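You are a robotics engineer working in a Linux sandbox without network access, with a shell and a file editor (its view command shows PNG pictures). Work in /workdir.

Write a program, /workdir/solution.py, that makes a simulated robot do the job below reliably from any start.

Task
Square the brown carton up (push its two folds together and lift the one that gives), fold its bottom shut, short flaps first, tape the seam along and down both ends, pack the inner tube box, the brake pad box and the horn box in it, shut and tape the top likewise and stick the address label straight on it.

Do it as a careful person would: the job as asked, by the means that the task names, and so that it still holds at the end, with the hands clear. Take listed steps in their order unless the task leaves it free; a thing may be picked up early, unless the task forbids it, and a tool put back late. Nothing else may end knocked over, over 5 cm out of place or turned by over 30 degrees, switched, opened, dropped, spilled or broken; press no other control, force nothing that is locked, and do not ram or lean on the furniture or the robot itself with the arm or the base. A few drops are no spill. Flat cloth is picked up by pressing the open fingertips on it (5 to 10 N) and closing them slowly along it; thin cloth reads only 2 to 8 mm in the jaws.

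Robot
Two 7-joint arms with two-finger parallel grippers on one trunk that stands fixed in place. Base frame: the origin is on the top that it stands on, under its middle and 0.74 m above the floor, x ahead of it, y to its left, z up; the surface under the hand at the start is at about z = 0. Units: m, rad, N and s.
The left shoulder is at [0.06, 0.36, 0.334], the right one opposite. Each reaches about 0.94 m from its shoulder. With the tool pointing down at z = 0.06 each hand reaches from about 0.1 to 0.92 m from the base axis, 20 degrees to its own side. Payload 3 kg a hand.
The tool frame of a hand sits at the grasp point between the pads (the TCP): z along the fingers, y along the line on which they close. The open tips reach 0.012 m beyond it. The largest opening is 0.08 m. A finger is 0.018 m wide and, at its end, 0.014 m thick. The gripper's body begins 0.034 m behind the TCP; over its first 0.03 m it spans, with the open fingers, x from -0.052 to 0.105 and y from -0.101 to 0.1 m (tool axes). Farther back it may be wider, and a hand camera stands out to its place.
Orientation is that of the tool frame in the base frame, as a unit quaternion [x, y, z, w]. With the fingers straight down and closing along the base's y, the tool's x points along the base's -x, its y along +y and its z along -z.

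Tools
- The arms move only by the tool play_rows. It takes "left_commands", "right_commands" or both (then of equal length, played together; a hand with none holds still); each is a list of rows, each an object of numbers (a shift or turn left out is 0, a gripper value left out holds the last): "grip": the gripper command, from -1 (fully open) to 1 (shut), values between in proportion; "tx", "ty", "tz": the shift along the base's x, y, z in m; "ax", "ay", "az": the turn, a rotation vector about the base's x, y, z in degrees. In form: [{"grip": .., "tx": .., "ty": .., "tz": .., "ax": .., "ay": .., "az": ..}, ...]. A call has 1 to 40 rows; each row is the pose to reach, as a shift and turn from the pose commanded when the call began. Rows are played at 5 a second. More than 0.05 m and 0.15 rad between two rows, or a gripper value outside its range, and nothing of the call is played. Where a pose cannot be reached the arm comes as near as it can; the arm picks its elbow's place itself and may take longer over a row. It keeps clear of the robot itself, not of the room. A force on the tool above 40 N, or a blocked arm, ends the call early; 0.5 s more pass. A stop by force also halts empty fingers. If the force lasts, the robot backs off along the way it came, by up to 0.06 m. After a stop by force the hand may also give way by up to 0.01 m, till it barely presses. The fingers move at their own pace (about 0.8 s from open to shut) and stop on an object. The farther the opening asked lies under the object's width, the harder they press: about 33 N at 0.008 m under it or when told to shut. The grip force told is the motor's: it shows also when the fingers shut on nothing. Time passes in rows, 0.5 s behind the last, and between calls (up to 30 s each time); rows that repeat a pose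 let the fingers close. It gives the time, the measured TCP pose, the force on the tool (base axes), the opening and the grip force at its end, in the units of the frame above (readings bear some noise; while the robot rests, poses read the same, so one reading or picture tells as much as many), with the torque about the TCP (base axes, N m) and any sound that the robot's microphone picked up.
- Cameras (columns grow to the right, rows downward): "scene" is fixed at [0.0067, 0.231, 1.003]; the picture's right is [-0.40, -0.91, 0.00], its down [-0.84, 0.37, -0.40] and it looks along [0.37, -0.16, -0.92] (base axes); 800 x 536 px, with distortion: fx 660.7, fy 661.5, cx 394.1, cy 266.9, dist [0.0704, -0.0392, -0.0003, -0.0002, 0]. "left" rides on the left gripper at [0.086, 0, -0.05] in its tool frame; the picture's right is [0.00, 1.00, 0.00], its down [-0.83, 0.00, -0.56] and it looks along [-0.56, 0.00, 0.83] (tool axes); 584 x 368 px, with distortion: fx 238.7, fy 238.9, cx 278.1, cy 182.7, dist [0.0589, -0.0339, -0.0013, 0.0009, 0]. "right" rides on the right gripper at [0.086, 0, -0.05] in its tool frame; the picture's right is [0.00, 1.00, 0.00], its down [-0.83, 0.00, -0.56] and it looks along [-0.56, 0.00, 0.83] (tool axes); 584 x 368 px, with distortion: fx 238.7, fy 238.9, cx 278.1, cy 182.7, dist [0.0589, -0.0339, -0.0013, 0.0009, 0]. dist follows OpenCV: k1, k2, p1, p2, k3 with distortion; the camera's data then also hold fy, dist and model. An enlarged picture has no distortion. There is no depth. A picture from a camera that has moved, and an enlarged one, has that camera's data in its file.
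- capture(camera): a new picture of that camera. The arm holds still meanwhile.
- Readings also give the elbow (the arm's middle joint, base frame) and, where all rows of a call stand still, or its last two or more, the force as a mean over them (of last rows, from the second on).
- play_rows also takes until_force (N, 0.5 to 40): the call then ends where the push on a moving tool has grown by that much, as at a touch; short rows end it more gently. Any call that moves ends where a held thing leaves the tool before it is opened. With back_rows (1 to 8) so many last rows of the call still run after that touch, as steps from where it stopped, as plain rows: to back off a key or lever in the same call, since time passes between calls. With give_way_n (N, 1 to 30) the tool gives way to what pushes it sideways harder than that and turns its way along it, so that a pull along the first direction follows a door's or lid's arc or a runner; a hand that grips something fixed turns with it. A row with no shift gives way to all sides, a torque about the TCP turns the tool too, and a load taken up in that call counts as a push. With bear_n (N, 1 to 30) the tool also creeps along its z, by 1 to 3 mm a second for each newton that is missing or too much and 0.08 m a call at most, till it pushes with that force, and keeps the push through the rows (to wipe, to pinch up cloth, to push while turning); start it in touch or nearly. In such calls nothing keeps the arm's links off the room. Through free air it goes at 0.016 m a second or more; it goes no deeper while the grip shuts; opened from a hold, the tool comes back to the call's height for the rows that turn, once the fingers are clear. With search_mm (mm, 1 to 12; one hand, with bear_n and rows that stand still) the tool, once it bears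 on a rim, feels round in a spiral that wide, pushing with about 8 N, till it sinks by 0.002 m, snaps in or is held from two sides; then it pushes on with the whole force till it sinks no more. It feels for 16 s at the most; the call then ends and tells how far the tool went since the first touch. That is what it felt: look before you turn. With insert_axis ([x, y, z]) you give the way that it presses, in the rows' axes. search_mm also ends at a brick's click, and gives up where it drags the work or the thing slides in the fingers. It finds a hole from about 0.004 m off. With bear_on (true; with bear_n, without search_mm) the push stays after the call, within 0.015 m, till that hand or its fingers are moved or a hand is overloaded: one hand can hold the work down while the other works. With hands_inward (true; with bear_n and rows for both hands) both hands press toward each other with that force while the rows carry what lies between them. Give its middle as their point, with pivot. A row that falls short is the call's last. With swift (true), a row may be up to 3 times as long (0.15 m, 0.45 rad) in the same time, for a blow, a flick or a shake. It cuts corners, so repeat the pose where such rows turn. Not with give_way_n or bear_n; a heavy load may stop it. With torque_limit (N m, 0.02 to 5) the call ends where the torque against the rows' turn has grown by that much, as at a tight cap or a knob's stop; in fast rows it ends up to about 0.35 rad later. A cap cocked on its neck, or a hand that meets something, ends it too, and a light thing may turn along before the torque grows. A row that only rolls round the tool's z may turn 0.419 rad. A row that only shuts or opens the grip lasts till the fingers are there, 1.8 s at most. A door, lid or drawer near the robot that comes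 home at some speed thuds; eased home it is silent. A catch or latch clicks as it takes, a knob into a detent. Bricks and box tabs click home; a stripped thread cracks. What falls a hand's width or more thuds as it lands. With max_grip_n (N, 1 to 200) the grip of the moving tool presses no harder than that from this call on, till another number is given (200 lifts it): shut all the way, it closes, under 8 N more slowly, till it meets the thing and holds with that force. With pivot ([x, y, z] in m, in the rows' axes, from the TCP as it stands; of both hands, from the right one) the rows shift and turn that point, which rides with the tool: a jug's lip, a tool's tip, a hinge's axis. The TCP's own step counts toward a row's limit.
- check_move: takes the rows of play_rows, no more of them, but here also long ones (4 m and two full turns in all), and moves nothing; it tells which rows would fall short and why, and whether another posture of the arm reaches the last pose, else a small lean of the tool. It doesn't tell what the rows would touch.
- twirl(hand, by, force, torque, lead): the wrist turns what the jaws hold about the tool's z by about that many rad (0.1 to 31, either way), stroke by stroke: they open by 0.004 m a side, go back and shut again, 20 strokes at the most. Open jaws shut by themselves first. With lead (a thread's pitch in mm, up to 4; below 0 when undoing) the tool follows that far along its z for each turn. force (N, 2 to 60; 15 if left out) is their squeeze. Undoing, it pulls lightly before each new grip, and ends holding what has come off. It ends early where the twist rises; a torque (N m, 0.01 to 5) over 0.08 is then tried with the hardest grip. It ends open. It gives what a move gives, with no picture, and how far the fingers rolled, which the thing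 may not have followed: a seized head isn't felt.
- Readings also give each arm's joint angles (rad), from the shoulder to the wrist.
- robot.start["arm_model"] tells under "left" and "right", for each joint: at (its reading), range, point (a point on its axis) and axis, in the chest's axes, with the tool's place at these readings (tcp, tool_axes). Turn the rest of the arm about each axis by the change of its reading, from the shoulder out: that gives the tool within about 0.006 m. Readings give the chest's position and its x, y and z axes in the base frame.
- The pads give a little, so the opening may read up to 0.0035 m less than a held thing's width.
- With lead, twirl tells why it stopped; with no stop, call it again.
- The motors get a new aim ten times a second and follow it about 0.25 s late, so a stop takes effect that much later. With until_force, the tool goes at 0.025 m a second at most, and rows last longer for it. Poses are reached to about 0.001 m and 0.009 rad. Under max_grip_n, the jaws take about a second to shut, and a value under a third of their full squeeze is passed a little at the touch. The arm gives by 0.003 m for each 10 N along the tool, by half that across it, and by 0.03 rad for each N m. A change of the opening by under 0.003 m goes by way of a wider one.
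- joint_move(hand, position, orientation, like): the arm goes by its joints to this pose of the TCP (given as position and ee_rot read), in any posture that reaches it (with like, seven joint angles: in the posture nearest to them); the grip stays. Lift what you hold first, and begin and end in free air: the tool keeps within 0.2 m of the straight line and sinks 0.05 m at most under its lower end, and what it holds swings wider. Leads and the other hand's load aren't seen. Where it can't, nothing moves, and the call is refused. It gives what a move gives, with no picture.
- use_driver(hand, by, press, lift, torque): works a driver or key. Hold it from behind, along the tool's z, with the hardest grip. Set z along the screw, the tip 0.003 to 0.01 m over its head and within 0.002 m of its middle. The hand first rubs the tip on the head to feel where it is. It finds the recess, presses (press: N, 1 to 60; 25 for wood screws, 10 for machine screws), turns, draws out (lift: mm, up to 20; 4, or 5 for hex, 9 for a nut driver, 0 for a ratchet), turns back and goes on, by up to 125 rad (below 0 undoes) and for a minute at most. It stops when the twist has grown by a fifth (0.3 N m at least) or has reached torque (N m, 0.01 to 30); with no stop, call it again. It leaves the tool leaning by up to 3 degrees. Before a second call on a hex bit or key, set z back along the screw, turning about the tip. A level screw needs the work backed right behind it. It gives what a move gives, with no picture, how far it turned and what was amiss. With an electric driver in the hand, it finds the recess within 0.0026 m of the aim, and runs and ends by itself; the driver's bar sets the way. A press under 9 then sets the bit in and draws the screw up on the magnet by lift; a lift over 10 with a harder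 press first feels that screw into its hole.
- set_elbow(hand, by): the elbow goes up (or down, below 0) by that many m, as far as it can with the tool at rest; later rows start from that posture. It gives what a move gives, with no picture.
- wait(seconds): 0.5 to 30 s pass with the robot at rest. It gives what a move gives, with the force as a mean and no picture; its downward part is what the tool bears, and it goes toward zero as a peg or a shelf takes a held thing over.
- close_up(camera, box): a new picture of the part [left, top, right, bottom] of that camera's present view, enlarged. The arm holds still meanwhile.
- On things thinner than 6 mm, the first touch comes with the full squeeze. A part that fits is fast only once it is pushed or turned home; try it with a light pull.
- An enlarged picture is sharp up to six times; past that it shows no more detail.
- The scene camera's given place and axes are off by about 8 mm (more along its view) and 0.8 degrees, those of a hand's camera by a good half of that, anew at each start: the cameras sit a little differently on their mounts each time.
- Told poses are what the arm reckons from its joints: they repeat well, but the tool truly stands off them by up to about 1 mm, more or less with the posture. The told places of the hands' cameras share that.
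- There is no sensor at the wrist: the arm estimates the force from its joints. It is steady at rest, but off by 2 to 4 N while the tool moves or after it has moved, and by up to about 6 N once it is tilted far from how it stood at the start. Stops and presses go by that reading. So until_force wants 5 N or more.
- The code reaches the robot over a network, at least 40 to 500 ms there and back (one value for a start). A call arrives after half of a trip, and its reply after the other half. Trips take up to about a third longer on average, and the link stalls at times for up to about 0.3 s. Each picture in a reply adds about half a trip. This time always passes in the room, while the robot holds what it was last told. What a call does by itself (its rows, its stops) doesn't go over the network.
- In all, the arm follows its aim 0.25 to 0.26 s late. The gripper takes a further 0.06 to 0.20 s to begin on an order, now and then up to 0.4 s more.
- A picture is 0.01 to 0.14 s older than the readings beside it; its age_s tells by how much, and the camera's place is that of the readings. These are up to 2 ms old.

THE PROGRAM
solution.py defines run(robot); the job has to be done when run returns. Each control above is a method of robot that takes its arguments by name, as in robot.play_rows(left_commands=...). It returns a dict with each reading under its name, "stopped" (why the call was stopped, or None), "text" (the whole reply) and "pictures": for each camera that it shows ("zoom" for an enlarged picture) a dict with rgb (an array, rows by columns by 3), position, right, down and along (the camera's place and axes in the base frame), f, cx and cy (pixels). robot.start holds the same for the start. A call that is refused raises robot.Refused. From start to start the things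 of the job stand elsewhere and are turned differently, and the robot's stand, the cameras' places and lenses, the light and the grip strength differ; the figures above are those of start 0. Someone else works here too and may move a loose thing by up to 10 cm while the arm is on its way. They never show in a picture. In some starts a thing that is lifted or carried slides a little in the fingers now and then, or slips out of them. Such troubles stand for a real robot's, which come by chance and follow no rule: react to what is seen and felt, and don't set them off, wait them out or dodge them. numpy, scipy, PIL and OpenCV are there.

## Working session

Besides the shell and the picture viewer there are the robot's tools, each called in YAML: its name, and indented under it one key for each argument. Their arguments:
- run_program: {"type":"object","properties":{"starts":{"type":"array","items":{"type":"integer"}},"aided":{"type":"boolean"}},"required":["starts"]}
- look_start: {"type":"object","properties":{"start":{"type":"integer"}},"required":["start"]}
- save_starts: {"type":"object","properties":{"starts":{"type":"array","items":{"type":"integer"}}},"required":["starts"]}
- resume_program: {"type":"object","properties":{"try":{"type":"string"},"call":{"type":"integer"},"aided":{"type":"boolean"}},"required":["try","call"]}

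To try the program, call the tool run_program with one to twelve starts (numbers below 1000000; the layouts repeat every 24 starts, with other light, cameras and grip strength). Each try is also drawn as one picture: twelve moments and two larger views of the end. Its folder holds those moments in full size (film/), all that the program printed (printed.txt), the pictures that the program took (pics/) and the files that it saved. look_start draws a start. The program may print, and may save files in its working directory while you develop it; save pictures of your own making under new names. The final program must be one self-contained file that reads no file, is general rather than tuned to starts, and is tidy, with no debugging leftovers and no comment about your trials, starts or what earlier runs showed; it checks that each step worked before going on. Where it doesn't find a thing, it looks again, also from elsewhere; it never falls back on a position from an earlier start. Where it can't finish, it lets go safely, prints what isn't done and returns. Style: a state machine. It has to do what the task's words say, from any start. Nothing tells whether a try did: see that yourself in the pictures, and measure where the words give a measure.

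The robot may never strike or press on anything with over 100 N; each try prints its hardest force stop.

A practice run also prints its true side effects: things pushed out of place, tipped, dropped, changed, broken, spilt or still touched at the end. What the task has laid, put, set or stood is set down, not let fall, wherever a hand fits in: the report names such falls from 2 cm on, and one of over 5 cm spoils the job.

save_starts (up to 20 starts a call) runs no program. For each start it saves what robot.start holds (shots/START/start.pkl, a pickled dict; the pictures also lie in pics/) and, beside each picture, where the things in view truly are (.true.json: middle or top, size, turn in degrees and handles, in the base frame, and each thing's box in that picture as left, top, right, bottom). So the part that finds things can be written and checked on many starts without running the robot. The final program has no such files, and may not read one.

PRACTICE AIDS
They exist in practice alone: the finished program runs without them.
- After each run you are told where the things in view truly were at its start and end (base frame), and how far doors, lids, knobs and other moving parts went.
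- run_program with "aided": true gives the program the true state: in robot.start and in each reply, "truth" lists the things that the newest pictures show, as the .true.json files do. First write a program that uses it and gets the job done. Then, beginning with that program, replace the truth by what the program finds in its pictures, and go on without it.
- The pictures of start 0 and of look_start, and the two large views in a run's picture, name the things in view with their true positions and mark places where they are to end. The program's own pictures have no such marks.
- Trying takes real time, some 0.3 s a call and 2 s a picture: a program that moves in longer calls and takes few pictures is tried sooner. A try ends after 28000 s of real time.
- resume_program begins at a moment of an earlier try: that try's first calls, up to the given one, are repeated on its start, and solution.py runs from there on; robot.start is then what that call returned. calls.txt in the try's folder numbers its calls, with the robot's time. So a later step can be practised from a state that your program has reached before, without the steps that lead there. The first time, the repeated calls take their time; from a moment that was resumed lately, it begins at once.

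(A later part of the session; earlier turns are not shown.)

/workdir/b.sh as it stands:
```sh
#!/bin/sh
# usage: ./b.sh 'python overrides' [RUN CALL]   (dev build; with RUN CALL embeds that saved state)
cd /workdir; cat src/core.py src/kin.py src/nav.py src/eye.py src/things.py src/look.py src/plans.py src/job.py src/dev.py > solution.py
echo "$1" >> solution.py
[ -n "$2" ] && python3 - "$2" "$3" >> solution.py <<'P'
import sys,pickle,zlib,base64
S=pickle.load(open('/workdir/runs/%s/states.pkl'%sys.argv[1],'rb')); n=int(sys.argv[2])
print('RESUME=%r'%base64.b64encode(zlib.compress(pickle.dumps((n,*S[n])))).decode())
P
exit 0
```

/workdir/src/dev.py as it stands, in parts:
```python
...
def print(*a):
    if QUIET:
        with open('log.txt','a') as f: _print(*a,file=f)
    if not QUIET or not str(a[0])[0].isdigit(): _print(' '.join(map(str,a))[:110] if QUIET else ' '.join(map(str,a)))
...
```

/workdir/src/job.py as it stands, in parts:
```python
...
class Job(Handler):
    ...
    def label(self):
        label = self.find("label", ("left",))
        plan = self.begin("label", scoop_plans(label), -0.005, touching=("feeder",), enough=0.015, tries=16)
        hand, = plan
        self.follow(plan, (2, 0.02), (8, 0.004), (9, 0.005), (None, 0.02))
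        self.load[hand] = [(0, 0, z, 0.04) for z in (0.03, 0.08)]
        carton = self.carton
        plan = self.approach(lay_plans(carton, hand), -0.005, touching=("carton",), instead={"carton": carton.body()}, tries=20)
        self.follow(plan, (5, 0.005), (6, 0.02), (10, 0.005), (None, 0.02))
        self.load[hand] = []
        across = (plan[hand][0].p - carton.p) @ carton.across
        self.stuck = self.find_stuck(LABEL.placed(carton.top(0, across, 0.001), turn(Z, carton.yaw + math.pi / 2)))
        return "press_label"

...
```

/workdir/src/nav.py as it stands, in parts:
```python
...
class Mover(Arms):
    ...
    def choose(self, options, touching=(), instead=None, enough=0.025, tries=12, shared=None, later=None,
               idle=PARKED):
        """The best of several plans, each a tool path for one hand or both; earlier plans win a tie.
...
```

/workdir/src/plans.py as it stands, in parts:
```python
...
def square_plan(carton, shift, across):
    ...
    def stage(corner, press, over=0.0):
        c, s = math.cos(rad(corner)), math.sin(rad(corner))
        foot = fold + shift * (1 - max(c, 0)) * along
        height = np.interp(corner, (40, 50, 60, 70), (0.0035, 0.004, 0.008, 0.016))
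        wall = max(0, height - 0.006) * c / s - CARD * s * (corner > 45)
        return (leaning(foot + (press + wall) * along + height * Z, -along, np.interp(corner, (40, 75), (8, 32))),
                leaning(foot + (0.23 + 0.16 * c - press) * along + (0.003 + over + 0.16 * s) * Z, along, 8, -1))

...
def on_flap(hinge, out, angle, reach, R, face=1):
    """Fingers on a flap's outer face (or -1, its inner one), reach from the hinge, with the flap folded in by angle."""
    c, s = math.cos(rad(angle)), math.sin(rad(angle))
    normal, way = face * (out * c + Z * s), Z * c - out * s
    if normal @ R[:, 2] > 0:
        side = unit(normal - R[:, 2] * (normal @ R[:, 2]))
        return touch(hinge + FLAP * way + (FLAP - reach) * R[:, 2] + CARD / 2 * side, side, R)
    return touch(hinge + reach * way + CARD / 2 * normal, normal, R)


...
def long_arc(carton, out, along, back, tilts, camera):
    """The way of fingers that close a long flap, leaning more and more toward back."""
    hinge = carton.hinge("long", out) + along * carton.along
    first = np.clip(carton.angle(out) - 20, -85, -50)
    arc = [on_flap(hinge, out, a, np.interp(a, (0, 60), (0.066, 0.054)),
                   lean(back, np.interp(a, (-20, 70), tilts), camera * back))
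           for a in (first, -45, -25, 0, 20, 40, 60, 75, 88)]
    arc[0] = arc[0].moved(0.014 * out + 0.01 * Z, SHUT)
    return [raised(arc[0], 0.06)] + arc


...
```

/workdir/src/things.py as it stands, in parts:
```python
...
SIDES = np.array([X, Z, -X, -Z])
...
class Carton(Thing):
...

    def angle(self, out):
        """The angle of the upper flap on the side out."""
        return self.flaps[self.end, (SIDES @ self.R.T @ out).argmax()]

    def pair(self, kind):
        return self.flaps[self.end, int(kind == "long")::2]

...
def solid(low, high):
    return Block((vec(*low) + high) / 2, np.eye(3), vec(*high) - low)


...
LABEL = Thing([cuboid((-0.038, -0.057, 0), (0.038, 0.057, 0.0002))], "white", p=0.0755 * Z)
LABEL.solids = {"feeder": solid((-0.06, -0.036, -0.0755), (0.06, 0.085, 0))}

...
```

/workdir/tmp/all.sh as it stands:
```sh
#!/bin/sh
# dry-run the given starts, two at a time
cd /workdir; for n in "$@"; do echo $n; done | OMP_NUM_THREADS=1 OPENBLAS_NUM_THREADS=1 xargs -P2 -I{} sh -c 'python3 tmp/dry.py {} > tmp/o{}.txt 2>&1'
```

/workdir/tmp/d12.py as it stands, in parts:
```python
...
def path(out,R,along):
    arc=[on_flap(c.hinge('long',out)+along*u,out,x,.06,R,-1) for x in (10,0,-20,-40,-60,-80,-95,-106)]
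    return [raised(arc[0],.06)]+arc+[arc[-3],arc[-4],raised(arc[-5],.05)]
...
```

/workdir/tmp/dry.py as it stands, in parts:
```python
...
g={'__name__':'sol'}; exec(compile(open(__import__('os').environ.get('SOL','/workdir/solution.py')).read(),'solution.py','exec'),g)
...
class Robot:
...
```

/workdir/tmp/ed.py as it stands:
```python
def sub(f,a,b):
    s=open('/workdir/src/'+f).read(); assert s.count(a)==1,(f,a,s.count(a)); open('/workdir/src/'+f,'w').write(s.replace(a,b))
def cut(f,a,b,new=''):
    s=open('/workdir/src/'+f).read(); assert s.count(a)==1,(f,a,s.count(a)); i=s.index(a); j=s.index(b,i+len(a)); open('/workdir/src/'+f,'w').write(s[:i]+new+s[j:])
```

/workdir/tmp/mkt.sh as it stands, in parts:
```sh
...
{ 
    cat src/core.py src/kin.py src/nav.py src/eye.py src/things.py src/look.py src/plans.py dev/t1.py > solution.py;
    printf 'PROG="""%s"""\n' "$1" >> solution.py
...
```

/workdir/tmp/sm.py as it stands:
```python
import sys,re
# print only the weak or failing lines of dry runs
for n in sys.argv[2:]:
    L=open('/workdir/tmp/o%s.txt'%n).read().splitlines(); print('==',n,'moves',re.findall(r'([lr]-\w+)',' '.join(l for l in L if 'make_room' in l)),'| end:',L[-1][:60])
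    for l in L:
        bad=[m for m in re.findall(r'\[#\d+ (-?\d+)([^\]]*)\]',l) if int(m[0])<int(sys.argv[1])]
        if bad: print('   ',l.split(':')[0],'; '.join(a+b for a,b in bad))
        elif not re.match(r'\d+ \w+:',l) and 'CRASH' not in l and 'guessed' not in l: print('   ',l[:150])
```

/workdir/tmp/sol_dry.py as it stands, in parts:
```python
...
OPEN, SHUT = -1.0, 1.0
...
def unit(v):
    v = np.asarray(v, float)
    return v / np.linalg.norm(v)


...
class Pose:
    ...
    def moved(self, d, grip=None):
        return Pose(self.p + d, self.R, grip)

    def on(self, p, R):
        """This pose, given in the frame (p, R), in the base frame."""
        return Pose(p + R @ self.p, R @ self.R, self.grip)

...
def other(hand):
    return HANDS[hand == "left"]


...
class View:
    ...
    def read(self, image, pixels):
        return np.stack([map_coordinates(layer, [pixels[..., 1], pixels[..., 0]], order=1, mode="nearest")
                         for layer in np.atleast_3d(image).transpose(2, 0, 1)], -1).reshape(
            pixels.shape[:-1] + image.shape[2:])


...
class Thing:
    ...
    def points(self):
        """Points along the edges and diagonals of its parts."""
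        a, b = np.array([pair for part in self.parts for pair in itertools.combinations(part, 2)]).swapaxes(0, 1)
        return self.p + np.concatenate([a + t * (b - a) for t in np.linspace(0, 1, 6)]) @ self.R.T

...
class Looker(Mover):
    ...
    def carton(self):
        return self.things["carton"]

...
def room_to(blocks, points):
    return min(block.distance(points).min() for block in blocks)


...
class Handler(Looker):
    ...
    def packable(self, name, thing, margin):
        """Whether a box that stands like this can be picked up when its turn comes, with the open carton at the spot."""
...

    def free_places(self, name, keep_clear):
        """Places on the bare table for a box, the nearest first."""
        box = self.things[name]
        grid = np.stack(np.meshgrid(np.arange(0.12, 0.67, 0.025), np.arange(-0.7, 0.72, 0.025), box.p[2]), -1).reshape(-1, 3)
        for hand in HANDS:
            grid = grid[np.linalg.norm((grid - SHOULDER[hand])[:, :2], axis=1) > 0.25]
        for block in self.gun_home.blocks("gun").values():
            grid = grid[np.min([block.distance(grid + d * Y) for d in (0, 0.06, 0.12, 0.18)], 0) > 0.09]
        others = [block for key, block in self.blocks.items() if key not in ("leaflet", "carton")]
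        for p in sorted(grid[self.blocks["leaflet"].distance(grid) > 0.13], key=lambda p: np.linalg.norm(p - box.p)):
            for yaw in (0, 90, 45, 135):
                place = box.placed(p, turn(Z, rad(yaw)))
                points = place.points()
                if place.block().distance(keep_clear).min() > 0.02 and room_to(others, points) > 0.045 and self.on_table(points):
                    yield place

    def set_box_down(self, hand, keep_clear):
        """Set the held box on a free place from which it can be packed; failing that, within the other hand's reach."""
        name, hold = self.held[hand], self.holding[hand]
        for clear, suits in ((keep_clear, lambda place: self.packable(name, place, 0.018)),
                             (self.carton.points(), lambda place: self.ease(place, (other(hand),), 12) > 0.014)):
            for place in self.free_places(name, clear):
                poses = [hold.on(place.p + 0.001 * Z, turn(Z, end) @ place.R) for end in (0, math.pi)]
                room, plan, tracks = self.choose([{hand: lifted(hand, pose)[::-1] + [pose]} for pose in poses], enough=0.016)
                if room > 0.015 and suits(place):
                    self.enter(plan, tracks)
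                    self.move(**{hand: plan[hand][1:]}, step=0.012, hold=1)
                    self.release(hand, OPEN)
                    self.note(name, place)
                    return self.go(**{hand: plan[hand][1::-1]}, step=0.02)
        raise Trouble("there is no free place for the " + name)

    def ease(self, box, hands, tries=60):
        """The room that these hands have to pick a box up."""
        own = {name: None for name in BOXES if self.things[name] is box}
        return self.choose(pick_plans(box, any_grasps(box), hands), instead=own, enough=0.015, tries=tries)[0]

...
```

```bash
cd /workdir && python3 - <<'E'
import sys; sys.path.insert(0,'tmp')
from ed import *
sub('plans.py',"        side = unit(normal - R[:, 2] * (normal @ R[:, 2]))\n","        side = face * unit(np.cross(R[:, 2], np.cross(Z, out)))\n")
sub('plans.py',"    first = np.clip(carton.angle(out) - 20, -85, -50)\n","")
sub('plans.py',"for a in (first, -45, -25, 0, 20, 40, 60, 75, 88)]","for a in (-80, -45, -25, 0, 20, 40, 60, 75, 88)]")
sub('plans.py',"arc[0].moved(0.014 * out + 0.01 * Z, SHUT)","arc[0].moved(0.008 * out + 0.012 * Z, SHUT)")
sub('plans.py',"np.interp(corner, (40, 50, 60, 70), (0.0035, 0.004, 0.008, 0.016))","np.interp(corner, (12, 20, 40, 50, 60, 70), (0.0035, 0.005, 0.0053, 0.0075, 0.01, 0.016))")
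sub('things.py','''LABEL.solids = {"feeder": solid((-0.06, -0.036, -0.0755), (0.06, 0.085, 0))}''','''LABEL.solids = {"feeder": solid((-0.06, -0.036, -0.0755), (0.06, 0.085, 0)),
                "label": solid((-0.04, -0.058, -0.004), (0.04, -0.036, 0))}''')
sub('job.py','touching=("feeder",)','touching=label.solids')
cut('things.py','    def angle(self, out):','    def pair(')
E
grep -n "\.angle(\|SIDES" src/*.py; python3 - <<'E'
import numpy as np
z=np.array([0,0,-1.]);out=np.array([1.,0,0]);print(np.cross(z,np.cross([0,0,1.],out)))
E
sleep 200; python3 tmp/sm.py 12 $(seq 12 23) 2>&1 | grep -v "spread_long 8" | cut -c1-220
```

```text
src/things.py:7:SIDES = np.array([X, Z, -X, -Z])
src/things.py:16:    flaps[end][side] is 0 in line with the wall and 90 shut; end 0 is the bottom, and the sides go as in SIDES.
[ 1. -0.  0.]
Traceback (most recent call last):
  File "/workdir/tmp/sm.py", line 4, in <module>
    L=open('/workdir/tmp/o%s.txt'%n).read().splitlines(); print('==',n,'moves',re.findall(r'([lr]-\w+)',' '.join(l for l in L if 'make_room' in l)),'| end:',L[-1][:60])
                                                                                                                                                             ~^^^^
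IndexError: list index out of range
```

```bash
cd /workdir; pgrep -af dry.py; ls -la tmp/o1[0-9].txt tmp/o2[0-3].txt | awk '{print $5,$8,$9}' | tr '\n' ';'; grep -n "side = face\|for a in (-80\|0.0053\|\"label\": solid\|label.solids" src/*.py | cut -c1-150
```

```text
917 01:11 tmp/o10.txt;1247 01:12 tmp/o11.txt;3005 01:27 tmp/o12.txt;981 01:13 tmp/o13.txt;965 01:14 tmp/o14.txt;976 01:15 tmp/o15.txt;965 01:16 tmp/o16.txt;987 01:17 tmp/o17.txt;980 01:19 tmp/o18.txt;940 01:20 tmp/o19.txt;1102 01:22 tmp/o20.txt;908 01:23 tmp/o21.txt;969 01:25 tmp/o22.txt;1060 01:26 tmp/o23.txt;src/job.py:453:        plan = self.begin("label", scoop_plans(label), -0.005, touching=label.solids, enough=0.015, tries=16)
src/plans.py:37:        height = np.interp(corner, (12, 20, 40, 50, 60, 70), (0.0035, 0.005, 0.0053, 0.0075, 0.01, 0.016))
src/plans.py:116:        side = face * unit(np.cross(R[:, 2], np.cross(Z, out)))
src/plans.py:163:           for a in (-80, -45, -25, 0, 20, 40, 60, 75, 88)]
src/things.py:130:                "label": solid((-0.04, -0.058, -0.004), (0.04, -0.036, 0))}
```

```bash
cd /workdir && cut -c1-200 tmp/o12.txt | tail -12; tail -4 tmp/o21.txt | cut -c1-200; python3 tmp/sm.py 12 $(seq 13 23) 2>&1 | grep -v "spread_long 8" | cut -c1-200
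```

```text
773 make_room: [#3 15] l-inne put[29. 25.]
786 make_room: [#3 15] l-inne put[29. 25.]
799 make_room: [#3 15] l-inne put[29. 25.]
812 make_room: [#3 15] l-inne put[29. 25.]
825 make_room: [#3 15] l-inne put[29. 25.]
838 make_room: [#3 15] l-inne put[29. 25.]
851 make_room: [#3 15] l-inne put[29. 25.]
864 make_room: [#3 15] l-inne put[29. 25.]
877 make_room: [#3 15] l-inne put[29. 25.]
891 make_room: [#3 15] l-inne put[29. 25.]
904 make_room: [#3 15] l-inne put[29. 25.]
CRASH RuntimeError('no recovery') 
398 label: [#0 15] [#6 20]
417 press_label: [#0 25]
431 put_back:
433 finish:
== 13 moves ['l-brak', 'l-horn', 'l-inne', 'r-gun'] | end: 454 finish:
    50 make_room 9 |r joints 9@3/7 at gun roll 5
== 14 moves ['r-gun'] | end: 428 finish:
    259 pack 7 |l joints 7@2/5
    315 fold_long 11 |l pole 11@2/18
    394 label 10 apart 13 arms 27 |l pole 12@10/18 |r joints 10@0/18
== 15 moves ['l-inne', 'r-gun'] | end: 443 finish:
    26 make_room 11 |r joints 11@3/7 at gun roll 5
    326 fold_long 11 |l pole 11@2/18
    409 label 10 apart 13 arms 18 |l joints 19@14/18 |r joints 10@0/18
== 16 moves ['l-inne', 'r-gun'] | end: 437 finish:
    29 make_room 11 |r joints 11@3/7 at gun roll 5
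== 17 moves ['r-gun'] | end: 446 finish:
    289 pack 7 |l joints 7@2/5 at feeder 4
    418 put_back 6 apart 215 arms 155 |l joints 6@10/11 |r joints 8@0/11
== 18 moves ['r-gun'] | end: 459 finish:
    426 put_back 8 apart 215 arms 155 |l joints 8@10/11 |r joints 10@0/11
== 19 moves ['l-brak', 'l-inne', 'r-gun'] | end: 455 finish:
    44 make_room 11 |r joints 11@3/7 at gun roll 5
== 20 moves ['l-inne', 'r-gun'] | end: 484 finish:
    343 fold_long 11 |l pole 11@2/18
    422 label 10 apart 13 arms 27 |l pole 12@10/18 |r joints 10@0/18
    452 put_back 4 apart 215 arms 154 |l joints 4@0/11 |r joints 5@0/11
== 21 moves ['l-horn', 'r-brak'] | end: 433 finish:
    27 make_room 6 |r other arm 6@4/5 at brake pad box 4
    117 fold_long 9 |l pole 21@2/18
    139 tape 9 |r other arm 9@0/7 at gun roll 5
== 22 moves ['l-brak', 'l-horn', 'l-inne', 'r-gun'] | end: 464 finish:
== 23 moves ['l-brak', 'l-horn', 'r-gun'] | end: 514 finish:
    481 put_back 7 apart 215 arms 155 |l joints 7@10/11 |r joints 10@0/11
```

```bash
cd /workdir && head -5 tmp/o12.txt | cut -c1-200; sed -i "s/^SIDES = np.array(\[X, Z, -X, -Z\])\n//" src/things.py; python3 - <<'E'
import sys; sys.path.insert(0,'tmp')
from ed import *
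sub('things.py',"SIDES = np.array([X, Z, -X, -Z])\n","")
sub('things.py',"end 0 is the bottom, and the sides go as in SIDES.","end 0 is the bottom, and the sides face +x, +z, -x and -z.")
E
./b.sh ''; cat > tmp/q3.py <<'E'
import sys; sys.argv=['x']; sys.path.insert(0,'/workdir/tmp')
exec(open('/workdir/tmp/dry.py').read().split("if __name__")[0])
import time
D=g['Dev']; fp=D.free_places
def sbd(s,hand,keep):
    name,hold=s.held[hand],s.holding[hand]; t=time.time(); n=0
    for place in s.free_places(name,keep):
        poses=[hold.on(place.p+0.001*g['Z'],g['turn'](g['Z'],end)@place.R) for end in (0,np.pi)]
        room=s.choose([{hand:g['lifted'](hand,pose)[::-1]+[pose]} for pose in poses],enough=.016)[0]
        pk=max([m for m in (0,.006,.01,.014,.018) if s.packable(name,place,m)],default=-1) if room>.004 else None
        print('   ',name[:5],(place.p[:2]*100).round(),round(np.degrees(place.yaw)),'%.0f'%(1e3*room),pk); n+=1
        if n>14 or (pk==.018 and room>.015): break
    print(time.time()-t); s.cnt=getattr(s,'cnt',0)+1
    if s.cnt>=2: raise SystemExit
    g['Job'].set_box_down(s,hand,keep)
D.set_box_down=sbd
g['run'](Robot(12))
E
python3 tmp/q3.py 2>&1 | cut -c1-150
```

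```text
0 survey:
14 make_room: [#6 15] l-brak put[52. 40.]
31 make_room: [#3 15] l-inne put[29. 25.]
43 make_room: [#3 15] l-inne put[29. 25.]
57 make_room: [#3 15] l-inne put[29. 25.]
0 survey:
    brake [52. 38.] 0 -77 None
    brake [52. 40.] 0 -20 None
    brake [52. 40.] 90 5 0.018
    brake [52. 40.] 45 16 0.018
1.2843539714813232
14 make_room: [#6 15] l-brak put[52. 40.]
    inner [32. 30.] 0 16 -1
    inner [32. 33.] 135 16 0.01
    inner [34. 30.] 0 16 -1
    inner [64. 35.] 135 -7 None
    inner [64. 40.] 90 -12 None
    inner [64. 43.] 90 -12 None
    inner [ 59. -42.] 0 -1000 None
    inner [ 59. -42.] 90 -1000 None
    inner [ 59. -42.] 45 -1000 None
    inner [ 59. -42.] 135 -1000 None
    inner [ 62. -42.] 0 -1000 None
    inner [ 62. -42.] 90 -1000 None
    inner [ 62. -42.] 45 -1000 None
    inner [ 62. -42.] 135 -1000 None
    inner [ 64. -42.] 0 -1000 None
3.126864433288574
31 make_room: [#3 15] l-inne
```

```bash
cd /workdir && python3 - <<'E'
import sys; sys.path.insert(0,'tmp')
from ed import *
sub('job.py','def free_places(self, name, keep_clear):','def free_places(self, name, keep_clear, spacing):')
sub('job.py',"room_to(others, points) > 0.045 and","room_to(others, points) > spacing and")
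cut('job.py','''        for clear, suits in ((keep_clear, lambda''','''                poses = [hold.on''','''        for clear, spacing, suits in ((keep_clear, 0.045, lambda place: self.packable(name, place, 0.018)),
                                      (keep_clear, 0.025, lambda place: self.packable(name, place, 0.012)),
                                      (keep_clear, 0.025, lambda place: self.packable(name, place, 0.007)),
                                      (self.carton.points(), 0.045, lambda place: self.ease(place, (other(hand),), 12) > 0.014)):
            for place in self.free_places(name, clear, spacing):
''')
E
./b.sh ''; cp solution.py tmp/sol_dry.py; SOL=/workdir/tmp/sol_dry.py tmp/all.sh 12 0; python3 tmp/sm.py 12 12 0 | cut -c1-200;  (SOL=/workdir/tmp/sol_dry.py tmp/all.sh $(seq 1 11) $(seq 13 23) >/dev/null 2>&1 &); ./b.sh 'QUIET=True;ONCE=True'
```

```text
== 12 moves ['l-brak', 'l-inne', 'r-gun'] | end: 455 finish:
    235 spread_long 8 apart 36 arms 29 |l pole 8@9/14 |r self 29@0/14
== 0 moves ['l-horn', 'l-inne', 'r-gun'] | end: 456 finish:
    239 spread_long 8 apart 36 arms 29 |l pole 8@9/14 |r self 29@0/14
```

run_program:
  starts: [12,3,0,21,5]
  aided: true

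```text
start 12: the program ran to its end; ended at 622 s after 289 calls; force stops 1, the hardest at 40 N; side effects: pc carton front bottom is still touched; picture: runs/057_start12/film.png
truly, at the start (base frame, m): brown carton middle [0.371, 0.019, 0.002], turned -94.0 degrees; inner tube box middle [0.284, 0.276, 0.025], turned 4.0 degrees; brown carton inside top [0.327, 0.022, 0.084], turned -94.0 degrees; brake pad box middle [0.227, 0.378, 0.015], turned -121.0 degrees; horn box middle [0.392, 0.42, 0.023], turned -157.0 degrees; address label middle [0.499, 0.243, 0.075], turned -87.0 degrees; carton leaflet middle [0.634, -0.075, 0.133], turned -89.0 degrees; brown carton front top flap middle [0.462, 0.014, 0.002], turned to 0.0 degrees (shut 90.0, open 0.0); brown carton left top flap middle [0.461, 0.049, 0.008], turned to 0.0 degrees (shut 90.0, open 0.0); brown carton back top flap middle [0.452, -0.146, 0.011], turned to 0.0 degrees (shut 90.0, open 0.0); brown carton left wall middle [0.373, 0.054, 0.008], turned to 2.0 degrees (shut 90.0, open 0.0); brown carton back wall middle [0.361, -0.14, 0.011], turned to 178.0 degrees (shut 90.0, open 0.0); label feeder middle [0.525, 0.244, 0.038], turned -87.0 degrees; brown carton left bottom flap middle [0.286, 0.06, 0.008], turned to 0.0 degrees (shut 90.0, open 0.0); brown carton front bottom flap middle [0.28, 0.025, 0.002], turned to 0.0 degrees (shut 90.0, open 0.0); brown carton back bottom flap middle [0.27, -0.134, 0.011], turned to 0.0 degrees (shut 90.0, open 0.0)
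truly, at the end (base frame, m): brown carton middle [0.189, 0.004, 0.131], turned -89.0 degrees; inner tube box middle [0.521, 0.42, 0.025], turned 90.0 degrees; brake pad box middle [0.27, 0.5, 0.015], turned -179.0 degrees; horn box middle [0.392, 0.42, 0.023], turned -157.0 degrees; address label middle [0.499, 0.243, 0.075], turned -87.0 degrees; brown carton front bottom flap middle [0.23, 0.005, 0.185], turned to 85.8 degrees (shut 90.0, open 0.0); brown carton left bottom flap middle [0.268, 0.08, 0.179], turned to 89.6 degrees (shut 90.0, open 0.0); brown carton right bottom flap middle [0.274, -0.073, 0.179], turned to 89.3 degrees (shut 90.0, open 0.0); brown carton back bottom flap middle [0.322, 0.003, 0.209], turned to 48.3 degrees (shut 90.0, open 0.0); brown carton right wall middle [0.274, -0.113, 0.131], turned to 88.3 degrees (shut 90.0, open 0.0); brown carton left wall middle [0.268, 0.12, 0.131], turned to 88.3 degrees (shut 90.0, open 0.0); brown carton back wall middle [0.353, 0.003, 0.132], turned to 91.7 degrees (shut 90.0, open 0.0); brown carton front top flap middle [0.192, 0.004, 0.04], turned to 3.7 degrees (shut 90.0, open 0.0); brown carton left top flap middle [0.268, 0.12, 0.044], turned to -0.0 degrees (shut 90.0, open 0.0); brown carton back top flap middle [0.352, 0.003, 0.04], turned to 1.1 degrees (shut 90.0, open 0.0); carton leaflet middle [0.634, -0.075, 0.133], turned -89.0 degrees
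truly, parts that move: brown carton front top flap turns from 90 (shut) to 0 (open) degrees: 0 at the start, -1.8 to 3.7 on the way, 3.7 at the end; brown carton left top flap turns from 90 (shut) to 0 (open) degrees: 0 at the start, 0 to 0 on the way, -0 at the end; brown carton back top flap turns from 90 (shut) to 0 (open) degrees: 0 at the start, 0 to 3.7 on the way, 1.1 at the end; brown carton left wall turns from 90 (shut) to 0 (open) degrees: 2 at the start, 2 to 134.3 on the way, 88.3 at the end; brown carton back wall turns from 90 (shut) to 0 (open) degrees: 178 at the start, 45.7 to 178 on the way, 91.7 at the end; brown carton left bottom flap turns from 90 (shut) to 0 (open) degrees: 0 at the start, 0 to 122.1 on the way, 89.6 at the end; brown carton front bottom flap turns from 90 (shut) to 0 (open) degrees: 0 at the start, -103.4 to 90.3 on the way, 85.8 at the end; brown carton back bottom flap turns from 90 (shut) to 0 (open) degrees: 0 at the start, -102.7 to 90.3 on the way, 48.3 at the end
fold_short: the carton has moved
 (273,1,0 a88 m0.86) err(1.3,-0.5,0.8,-0.8 a1) fl[ -0 -60 -0 -59]/[ -0 -60 -0 -60]
tape: stopped (right hand): the held thing left the tool; the commanded pose is now the measured one
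 gun err(-1.6,-0.4,-0) m0.88 (280,3,1 a88 m0.82) err(1.9,-0.5,0.8,0.1 a-0) fl[81 49 87 48]/[88 48 88 48]
fold_long: stopped in row 11 (left hand): the force on the tool passed its limit at 40 N (the readings are fro
CRASH RuntimeError('no recovery') 
END fold_long 288 621.6

start 3: the program ran to its end; ended at 1246 s after 584 calls; force stops 1, the hardest at 40 N; side effects: pc carton back top is still touched; pc gun is still touched; picture: runs/057_start3/film.png
truly, at the start (base frame, m): brown carton middle [0.301, 0.057, 0.002], turned -88.0 degrees; inner tube box middle [0.275, 0.291, 0.025], turned 77.0 degrees; brown carton inside top [0.256, 0.055, 0.084], turned -88.0 degrees; brake pad box middle [0.27, 0.434, 0.015], turned 58.0 degrees; horn box middle [0.419, 0.413, 0.023], turned -41.0 degrees; address label middle [0.463, 0.234, 0.075], turned -89.0 degrees; carton leaflet middle [0.609, -0.172, 0.133], turned -89.0 degrees; brown carton front top flap middle [0.392, 0.06, 0.002], turned to 0.0 degrees (shut 90.0, open 0.0); brown carton back top flap middle [0.398, -0.099, 0.011], turned to 0.0 degrees (shut 90.0, open 0.0); brown carton left top flap middle [0.387, 0.095, 0.008], turned to 0.0 degrees (shut 90.0, open 0.0); label feeder middle [0.489, 0.235, 0.038], turned -89.0 degrees; brown carton back wall middle [0.307, -0.103, 0.011], turned to 178.0 degrees (shut 90.0, open 0.0); brown carton left wall middle [0.299, 0.092, 0.008], turned to 2.0 degrees (shut 90.0, open 0.0)
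truly, at the end (base frame, m): brown carton middle [0.359, -0.004, 0.052], turned -91.0 degrees; inner tube box middle [0.287, 0.064, 0.032], turned -5.0 degrees; brown carton inside top [0.277, -0.002, 0.008], turned -91.0 degrees; brake pad box middle [0.282, -0.013, 0.019], turned 179.0 degrees; horn box middle [0.271, -0.073, 0.03], turned 179.0 degrees; address label middle [0.463, 0.234, 0.075], turned -89.0 degrees; brown carton left top flap middle [0.28, 0.071, 0.099], turned to 90.0 degrees (shut 90.0, open 0.0); brown carton front top flap middle [0.318, -0.003, 0.103], turned to 90.3 degrees (shut 90.0, open 0.0); red tape gun middle [0.275, -0.175, 0.249], turned 90.0 degrees; brown carton back top flap middle [0.236, -0.008, 0.103], turned to 90.2 degrees (shut 90.0, open 0.0); brown carton left wall middle [0.279, 0.111, 0.052], turned to 87.6 degrees (shut 90.0, open 0.0); brown carton left bottom flap middle [0.28, 0.071, 0.005], turned to 89.7 degrees (shut 90.0, open 0.0); brown carton back wall middle [0.195, -0.008, 0.052], turned to 92.4 degrees (shut 90.0, open 0.0); brown carton front bottom flap middle [0.318, -0.003, 0.002], turned to 90.0 degrees (shut 90.0, open 0.0); brown carton right top flap middle [0.275, -0.082, 0.099], turned to 90.0 degrees (shut 90.0, open 0.0); brown carton back bottom flap middle [0.236, -0.008, 0.002], turned to 90.0 degrees (shut 90.0, open 0.0)
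truly, parts that move: brown carton front top flap turns from 90 (shut) to 0 (open) degrees: 0 at the start, -102.3 to 90.3 on the way, 90.3 at the end; brown carton back top flap turns from 90 (shut) to 0 (open) degrees: 0 at the start, -104.9 to 90.3 on the way, 90.2 at the end; brown carton left top flap turns from 90 (shut) to 0 (open) degrees: 0 at the start, -114.1 to 114.1 on the way, 90 at the end; brown carton back wall turns from 90 (shut) to 0 (open) degrees: 178 at the start, 45.5 to 178 on the way, 92.4 at the end; brown carton left wall turns from 90 (shut) to 0 (open) degrees: 2 at the start, 2 to 134.5 on the way, 87.6 at the end; brown carton right top flap turns from 90 (shut) to 0 (open) degrees: -0 at the start, -121.2 to 117.8 on the way, 90 at the end; brown carton right wall turns from 90 (shut) to 0 (open) degrees: 2 at the start, 2 to 89.6 on the way, 87.6 at the end; brown carton right bottom flap turns from 90 (shut) to 0 (open) degrees: -0 at the start, -0 to 122.5 on the way, 89.7 at the end
tape: stopped in row 3 (left hand): the force on the tool passed its limit at 40 N (the readings are from afte
CRASH RuntimeError('no recovery') 
END tape 578 1246.0

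start 0: the program ran to its end; ended at 1113 s after 565 calls; force stops 0; side effects: none; picture: runs/057_start0/film.png
truly, at the start (base frame, m): brown carton middle [0.3, 0.043, 0.002], turned -80.0 degrees; inner tube box middle [0.253, 0.3, 0.025], turned 164.0 degrees; brown carton inside top [0.256, 0.035, 0.084], turned -80.0 degrees; brake pad box middle [0.31, 0.409, 0.015], turned 62.0 degrees; horn box middle [0.419, 0.382, 0.023], turned -165.0 degrees; address label middle [0.425, 0.265, 0.075], turned -91.0 degrees; carton leaflet middle [0.626, -0.042, 0.133], turned -92.0 degrees; brown carton back top flap middle [0.418, -0.098, 0.011], turned to 0.0 degrees (shut 90.0, open 0.0); brown carton front top flap middle [0.39, 0.059, 0.002], turned to 0.0 degrees (shut 90.0, open 0.0); brown carton left top flap middle [0.38, 0.093, 0.008], turned to 0.0 degrees (shut 90.0, open 0.0); label feeder middle [0.451, 0.265, 0.038], turned -91.0 degrees; brown carton back wall middle [0.329, -0.114, 0.011], turned to 178.0 degrees (shut 90.0, open 0.0); brown carton left wall middle [0.294, 0.078, 0.008], turned to 2.0 degrees (shut 90.0, open 0.0)
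truly, at the end (base frame, m): brown carton middle [0.355, 0.0, 0.052], turned -91.0 degrees; inner tube box middle [0.283, 0.073, 0.032], turned -2.0 degrees; brown carton inside top [0.274, 0.002, 0.008], turned -91.0 degrees; brake pad box middle [0.277, -0.007, 0.019], turned -1.0 degrees; horn box middle [0.423, 0.42, 0.023], turned -78.0 degrees; address label middle [0.425, 0.265, 0.075], turned -91.0 degrees; brown carton front top flap middle [0.391, -0.001, 0.123], turned to -59.9 degrees (shut 90.0, open 0.0); brown carton right top flap middle [0.272, -0.156, 0.113], turned to -69.6 degrees (shut 90.0, open 0.0); brown carton back top flap middle [0.156, -0.002, 0.123], turned to -60.7 degrees (shut 90.0, open 0.0); brown carton right wall middle [0.271, -0.118, 0.052], turned to 87.7 degrees (shut 90.0, open 0.0); brown carton left top flap middle [0.275, 0.153, 0.115], turned to -67.5 degrees (shut 90.0, open 0.0); brown carton back wall middle [0.192, -0.003, 0.052], turned to 92.3 degrees (shut 90.0, open 0.0); brown carton right bottom flap middle [0.271, -0.078, 0.006], turned to 89.8 degrees (shut 90.0, open 0.0); brown carton left wall middle [0.276, 0.115, 0.052], turned to 87.7 degrees (shut 90.0, open 0.0); brown carton front bottom flap middle [0.315, 0.001, 0.002], turned to 90.1 degrees (shut 90.0, open 0.0); brown carton back bottom flap middle [0.232, -0.004, 0.002], turned to 90.0 degrees (shut 90.0, open 0.0)
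truly, parts that move: brown carton back top flap turns from 90 (shut) to 0 (open) degrees: 0 at the start, -104.7 to 2.2 on the way, -60.7 at the end; brown carton front top flap turns from 90 (shut) to 0 (open) degrees: 0 at the start, -103.4 to 1.7 on the way, -59.9 at the end; brown carton left top flap turns from 90 (shut) to 0 (open) degrees: 0 at the start, -115.2 to 0 on the way, -67.5 at the end; brown carton back wall turns from 90 (shut) to 0 (open) degrees: 178 at the start, 46 to 178 on the way, 92.3 at the end; brown carton left wall turns from 90 (shut) to 0 (open) degrees: 2 at the start, 2 to 134 on the way, 87.7 at the end; brown carton right top flap turns from 90 (shut) to 0 (open) degrees: -0 at the start, -118.6 to -0 on the way, -69.6 at the end; brown carton back bottom flap turns from 90 (shut) to 0 (open) degrees: 0 at the start, -103.7 to 90.3 on the way, 90 at the end; brown carton front bottom flap turns from 90 (shut) to 0 (open) degrees: 0 at the start, -102.8 to 90.3 on the way, 90.1 at the end
pack: the horn box has moved
 (274,-2,-1 a88 m0.91) err(0.6,-0.2,0.7,-0.0 a-0) fl[-70 -61 -68 -59]/[-70 -61 -68 -60]
pack: the horn box has moved
 (274,-2,-1 a88 m0.89) err(0.9,-0.2,0.7,-0.0 a-0) fl[-70 -62 -68 -59]/[-70 -61 -68 -60]
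pack: the horn box has moved
 (274,-2,-1 a87 m0.90) err(0.7,-0.1,0.7,-0.0 a-0) fl[-70 -62 -68 -59]/[-70 -61 -68 -60]
pack: the horn box has moved
Not done: the step pack and those after it.
 (274,-2,-1 a87 m0.90) err(0.5,-0.1,0.7,-0.0 a-0) fl[-70 -62 -68 -59]/[-70 -61 -68 -60]
END pack 563 1113.0

start 21: the program ran to its end; ended at 197 s after 102 calls; force stops 0; side effects: none; picture: runs/057_start21/film.png
truly, at the start (base frame, m): brown carton middle [0.276, 0.071, 0.002], turned -79.0 degrees; inner tube box middle [0.312, 0.42, 0.025], turned -114.0 degrees; brown carton inside top [0.232, 0.062, 0.084], turned -79.0 degrees; brake pad box middle [0.035, 0.227, 0.015], turned 60.0 degrees; horn box middle [0.287, 0.26, 0.023], turned 36.0 degrees; address label middle [0.487, 0.271, 0.075], turned -123.0 degrees; carton leaflet middle [0.625, -0.071, 0.133], turned -89.0 degrees; label feeder middle [0.508, 0.257, 0.038], turned -123.0 degrees; red tape gun middle [0.335, -0.399, 0.029], turned 14.0 degrees
truly, at the end (base frame, m): brown carton middle [0.276, 0.071, 0.002], turned -79.0 degrees; inner tube box middle [0.312, 0.42, 0.025], turned -114.0 degrees; brown carton inside top [0.232, 0.062, 0.084], turned -79.0 degrees; brake pad box middle [0.035, 0.227, 0.015], turned 60.0 degrees; horn box middle [0.444, 0.426, 0.023], turned 90.0 degrees; address label middle [0.487, 0.271, 0.075], turned -123.0 degrees; brown carton left bottom flap middle [0.183, 0.088, 0.008], turned to 0.0 degrees (shut 90.0, open 0.0); brown carton front bottom flap middle [0.186, 0.053, 0.002], turned to 0.0 degrees (shut 90.0, open 0.0); brown carton left wall middle [0.269, 0.105, 0.008], turned to 2.0 degrees (shut 90.0, open 0.0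); brown carton left top flap middle [0.355, 0.122, 0.008], turned to 0.0 degrees (shut 90.0, open 0.0); brown carton front top flap middle [0.366, 0.088, 0.002], turned to 0.0 degrees (shut 90.0, open 0.0); brown carton back bottom flap middle [0.217, -0.104, 0.011], turned to 0.0 degrees (shut 90.0, open 0.0); brown carton back wall middle [0.307, -0.086, 0.011], turned to 178.0 degrees (shut 90.0, open 0.0)
truly, parts that move: brown carton right wall turns from 90 (shut) to 0 (open) degrees: 2 at the start, 2 to 2 on the way, 2 at the end; brown carton right top flap turns from 90 (shut) to 0 (open) degrees: -0 at the start, -0 to -0 on the way, -0 at the end; brown carton right bottom flap turns from 90 (shut) to 0 (open) degrees: -0 at the start, -0 to -0 on the way, -0 at the end; brown carton back wall turns from 90 (shut) to 0 (open) degrees: 178 at the start, 178 to 178 on the way, 178 at the end; brown carton back bottom flap turns from 90 (shut) to 0 (open) degrees: 0 at the start, 0 to 0 on the way, 0 at the end; brown carton back top flap turns from 90 (shut) to 0 (open) degrees: 0 at the start, 0 to 0 on the way, 0 at the end; brown carton front top flap turns from 90 (shut) to 0 (open) degrees: 0 at the start, 0 to 0 on the way, 0 at the end; brown carton front bottom flap turns from 90 (shut) to 0 (open) degrees: 0 at the start, 0 to 0 on the way, 0 at the end
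make_room: it is out of reach
CRASH RuntimeError('no recovery') 
END make_room 101 196.6

start 5: the program ran to its end; ended at 689 s after 327 calls; force stops 0; side effects: none; picture: runs/057_start5/film.png
truly, at the start (base frame, m): brown carton middle [0.291, 0.122, 0.002], turned -79.0 degrees; inner tube box middle [0.24, 0.324, 0.025], turned 150.0 degrees; brown carton inside top [0.247, 0.114, 0.084], turned -79.0 degrees; brake pad box middle [0.348, 0.327, 0.015], turned -76.0 degrees; horn box middle [0.428, 0.47, 0.023], turned 77.0 degrees; address label middle [0.441, 0.33, 0.075], turned -98.0 degrees; carton leaflet middle [0.575, -0.06, 0.133], turned -91.0 degrees; brown carton back top flap middle [0.411, -0.017, 0.011], turned to 0.0 degrees (shut 90.0, open 0.0); brown carton front top flap middle [0.38, 0.14, 0.002], turned to 0.0 degrees (shut 90.0, open 0.0); brown carton left top flap middle [0.37, 0.174, 0.008], turned to 0.0 degrees (shut 90.0, open 0.0); brown carton back wall middle [0.322, -0.035, 0.011], turned to 178.0 degrees (shut 90.0, open 0.0); label feeder middle [0.466, 0.326, 0.038], turned -98.0 degrees; brown carton left wall middle [0.284, 0.157, 0.008], turned to 2.0 degrees (shut 90.0, open 0.0); brown carton back bottom flap middle [0.232, -0.052, 0.011], turned to 0.0 degrees (shut 90.0, open 0.0); brown carton front bottom flap middle [0.201, 0.104, 0.002], turned to 0.0 degrees (shut 90.0, open 0.0); brown carton left bottom flap middle [0.198, 0.14, 0.008], turned to 0.0 degrees (shut 90.0, open 0.0)
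truly, at the end (base frame, m): brown carton middle [0.191, 0.013, 0.132], turned -87.0 degrees; inner tube box middle [0.295, 0.45, 0.025], turned -180.0 degrees; brown carton inside top [0.273, 0.017, 0.176], turned -87.0 degrees; brake pad box middle [0.495, -0.427, 0.015], turned 180.0 degrees; horn box middle [0.428, 0.47, 0.023], turned 77.0 degrees; address label middle [0.441, 0.33, 0.075], turned -98.0 degrees; brown carton back bottom flap middle [0.324, 0.019, 0.209], turned to 48.0 degrees (shut 90.0, open 0.0); brown carton right bottom flap middle [0.276, -0.06, 0.18], turned to 87.0 degrees (shut 90.0, open 0.0); brown carton front bottom flap middle [0.221, 0.014, 0.209], turned to 48.0 degrees (shut 90.0, open 0.0); brown carton left bottom flap middle [0.269, 0.093, 0.18], turned to 87.0 degrees (shut 90.0, open 0.0); brown carton right wall middle [0.278, -0.1, 0.132], turned to 89.9 degrees (shut 90.0, open 0.0); brown carton back wall middle [0.354, 0.02, 0.132], turned to 90.1 degrees (shut 90.0, open 0.0); brown carton left wall middle [0.268, 0.133, 0.132], turned to 89.9 degrees (shut 90.0, open 0.0); brown carton right top flap middle [0.278, -0.1, 0.044], turned to -0.0 degrees (shut 90.0, open 0.0); brown carton back top flap middle [0.353, 0.02, 0.04], turned to 1.4 degrees (shut 90.0, open 0.0); brown carton front top flap middle [0.19, 0.013, 0.04], turned to -0.7 degrees (shut 90.0, open 0.0)
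truly, parts that move: brown carton back top flap turns from 90 (shut) to 0 (open) degrees: 0 at the start, -0.3 to 4.8 on the way, 1.4 at the end; brown carton front top flap turns from 90 (shut) to 0 (open) degrees: 0 at the start, -1.7 to 1.8 on the way, -0.7 at the end; brown carton left top flap turns from 90 (shut) to 0 (open) degrees: 0 at the start, 0 to 0 on the way, -0 at the end; brown carton back wall turns from 90 (shut) to 0 (open) degrees: 178 at the start, 46 to 178 on the way, 90.1 at the end; brown carton left wall turns from 90 (shut) to 0 (open) degrees: 2 at the start, 2 to 134 on the way, 89.9 at the end; brown carton back bottom flap turns from 90 (shut) to 0 (open) degrees: 0 at the start, -103.1 to 90.3 on the way, 48 at the end; brown carton front bottom flap turns from 90 (shut) to 0 (open) degrees: 0 at the start, -103.2 to 90.3 on the way, 48 at the end; brown carton left bottom flap turns from 90 (shut) to 0 (open) degrees: 0 at the start, 0 to 122.9 on the way, 87 at the end
check_tape: the flaps have come open
CRASH RuntimeError('no recovery') 
END check_tape 324 688.5
```

```bash
cd /workdir; tail -9 runs/057_start12/log.txt | cut -c1-260; echo; tail -5 runs/057_start3/log.txt | cut -c1-300; echo; tail -14 runs/057_start0/log.txt | cut -c1-200 | head -6; echo; tail -3 runs/057_start21/log.txt | cut -c1-700; echo; cut -c1-220 runs/057_start5/log.txt
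```

```text
 (273,1,0 a88 m0.86) err(1.3,-0.5,0.8,-0.8 a1) fl[ -0 -60 -0 -59]/[ -0 -60 -0 -60]
190 fold_short: [#2 25] (272,1,-1 a89 m0.78) err(1.3,-0.0,0.8,-1.3 a1) fl[ 67 -60 69 -39]/[ 73 -60 72 -60]
208 fold_long: [#0 25] [#0 25] (275,4,3 a88 m0.77) err(0.1,-0.1,1.2,-0.5 a0) fl[90 90 90 91]/[90 90 90 90]
240 tape: gun err(-1.6,-0.6,-0) m0.88 [#0 15 |r joints 20@3/7 at gun roll 5] r-gun w22.0 hw21.4(x1.7 z0.2 a0.1) [#0 25]
tape: stopped (right hand): the held thing left the tool; the commanded pose is now the measured one
 gun err(-1.6,-0.4,-0) m0.88 (280,3,1 a88 m0.82) err(1.9,-0.5,0.8,0.1 a-0) fl[81 49 87 48]/[88 48 88 48]
277 fold_long: [#0 25]
fold_long: stopped in row 11 (left hand): the force on the tool passed its limit at 40 N (the readings are from after the stop); the commanded pose is now the measured one
CRASH RuntimeError('no recovery') 

488 fold_short: [#8 24] (277,-7,-2 a87 m0.88) err(1.0,-0.9,0.7,-0.4 a-0) fl[ 53 -38 54 -54]/[ 68 -61 67 -59]
511 fold_long: [#0 25] [#0 25] (278,-6,-1 a87 m0.92) err(0.6,-0.8,0.7,0.0 a-1) fl[90 90 89 92]/[90 90 90 90]
542 tape: gun err(-2.6,-1.0,-0) m0.79 [#0 15 |r joints 15@3/7 at gun roll 5] r-gun w22.0 hw20.3(x2.0 z0.1 a-0.1) [#0 25] hw19.9(x0.4 z1.3 a0.4) [#1 25]
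tape: stopped in row 3 (left hand): the force on the tool passed its limit at 40 N (the readings are from after the stop); the commanded pose is now the measured one
CRASH RuntimeError('no recovery') 

427 pack: brake err(0.6,0.1,0) m0.74 [#1 15] r-brak w45.6 [#0 25] put[28. -1.] (274,-2,-1 a88 m0.89) err(0.6,-0.2,0.7,-0.0 a-0) fl[-70 -62 -68 -59]/[-70 -61 -68 -60]
462 pack: horn  err(-0.6,1.6,-1) m0.54 [#0 15]
pack: the horn box has moved
 (274,-2,-1 a88 m0.91) err(0.6,-0.2,0.7,-0.0 a-0) fl[-70 -61 -68 -59]/[-70 -61 -68 -60]
488 pack: horn  err(-0.5,1.7,-0) m0.50 [#0 15]
pack: the horn box has moved

49 make_room: brake err(-1.4,2.9,2) m0.80 [#173 6 |r other arm 6@4/5 at brake pad box 4] UNPLAYABLE right hand would fall short: row 3 (row 3: the arm would meet the robot's body; short by 0.034 m and 0.0 rad; no clear posture reaches the last pose from here;  [#13 5 |r other arm 5@4/5] UNPLAYABLE right hand would fall short: row 2, 3 (row 2: the arm would meet the robot's body; short by 0.046 m and 0.0 rad; no clear posture reaches the last pose from her [#167 4 |l pole 4@0/5 at brake pad box 2] UNPLAYABLE left hand would fall short: row 3 (row 3: the arm would meet the robot's body; short by 0.037 m and 0.0 rad; no clear posture reaches the last pose from here; i [#167 4 |r other arm 4@0/5
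make_room: it is out of reach
CRASH RuntimeError('no recovery') 

0 survey: ends[-54.  65.]
30 make_room: inner err(-0.3,-1.4,-0) m0.90 [#6 15] l-inne w51.2 put[29. 45.]
49 make_room: brake err(-0.3,1.8,0) m0.66 [#91 15] r-brak w69.6 put[ 49. -42.]
72 make_room: gun err(-1.4,-0.6,0) m0.89 [#0 15 |l other arm 18@0/7 at gun roll 5] l-gun w22.0 hw20.6(x0.3 z0.4 a-0.1) put[ 29. -28.]
96 make_room: gun err(-1.0,-0.9,-0) m0.90 [#0 15 |r joints 19@3/7 at gun roll 5] r-gun w22.0 hw21.0(x1.6 z0.5 a0.0) put[ 28. -46.]
121 make_room: [#0 25] (330,16,1 a2 m0.96) err(0.5,-0.3,0.3,0.1 a-0)
140 square: [#2 9 apart 180 arms 102 |l joints 9@0/34 at table 6 |r joints 38@33/34] (330,-27,1 a89 m0.92) err(0.8,0.1,0.4,0.1 a0)
169 invert: [#5 17] (278,1,1 a86 m0.89) err(1.4,0.1,0.8,0.0 a0) fl[-1 1 -0 0]/[0 0 0 0]
194 spread_long: [#8 19] (272,1,1 a87 m0.90) err(-0.6,-0.1,0.8,0.1 a0) fl[ -1 -61 0 -63]/[ 0 -60 0 -60]
214 fold_short: [#2 25] (273,2,1 a88 m0.86) err(-0.3,0.2,0.8,-0.1 a0) fl[ 75 -61 76 -62]/[ 72 -60 72 -60]
232 fold_long: [#0 25] [#3 25] (272,4,3 a90 m0.80) err(0.3,-0.8,1.2,-0.3 a0) fl[90 89 89 89]/[90 49 90 90]
264 tape: gun err(-0.9,-0.7,1) m0.90 [#0 14 |r joints 14@3/7 at gun roll 5] r-gun w22.0 hw21.1(x0.9 z0.3 a0.2) [#0 25] hw21.7(x1.3 z0.6 a1.4) [#1 25] put[ 28. -46.]
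314 check_tape: (273,17,3 a90 m0.87) err(0.4,0.2,0.8,0.2 a0) fl[80 50 89 48]/[87 48 87 48]
check_tape: the flaps have come open
CRASH RuntimeError('no recovery') 
```

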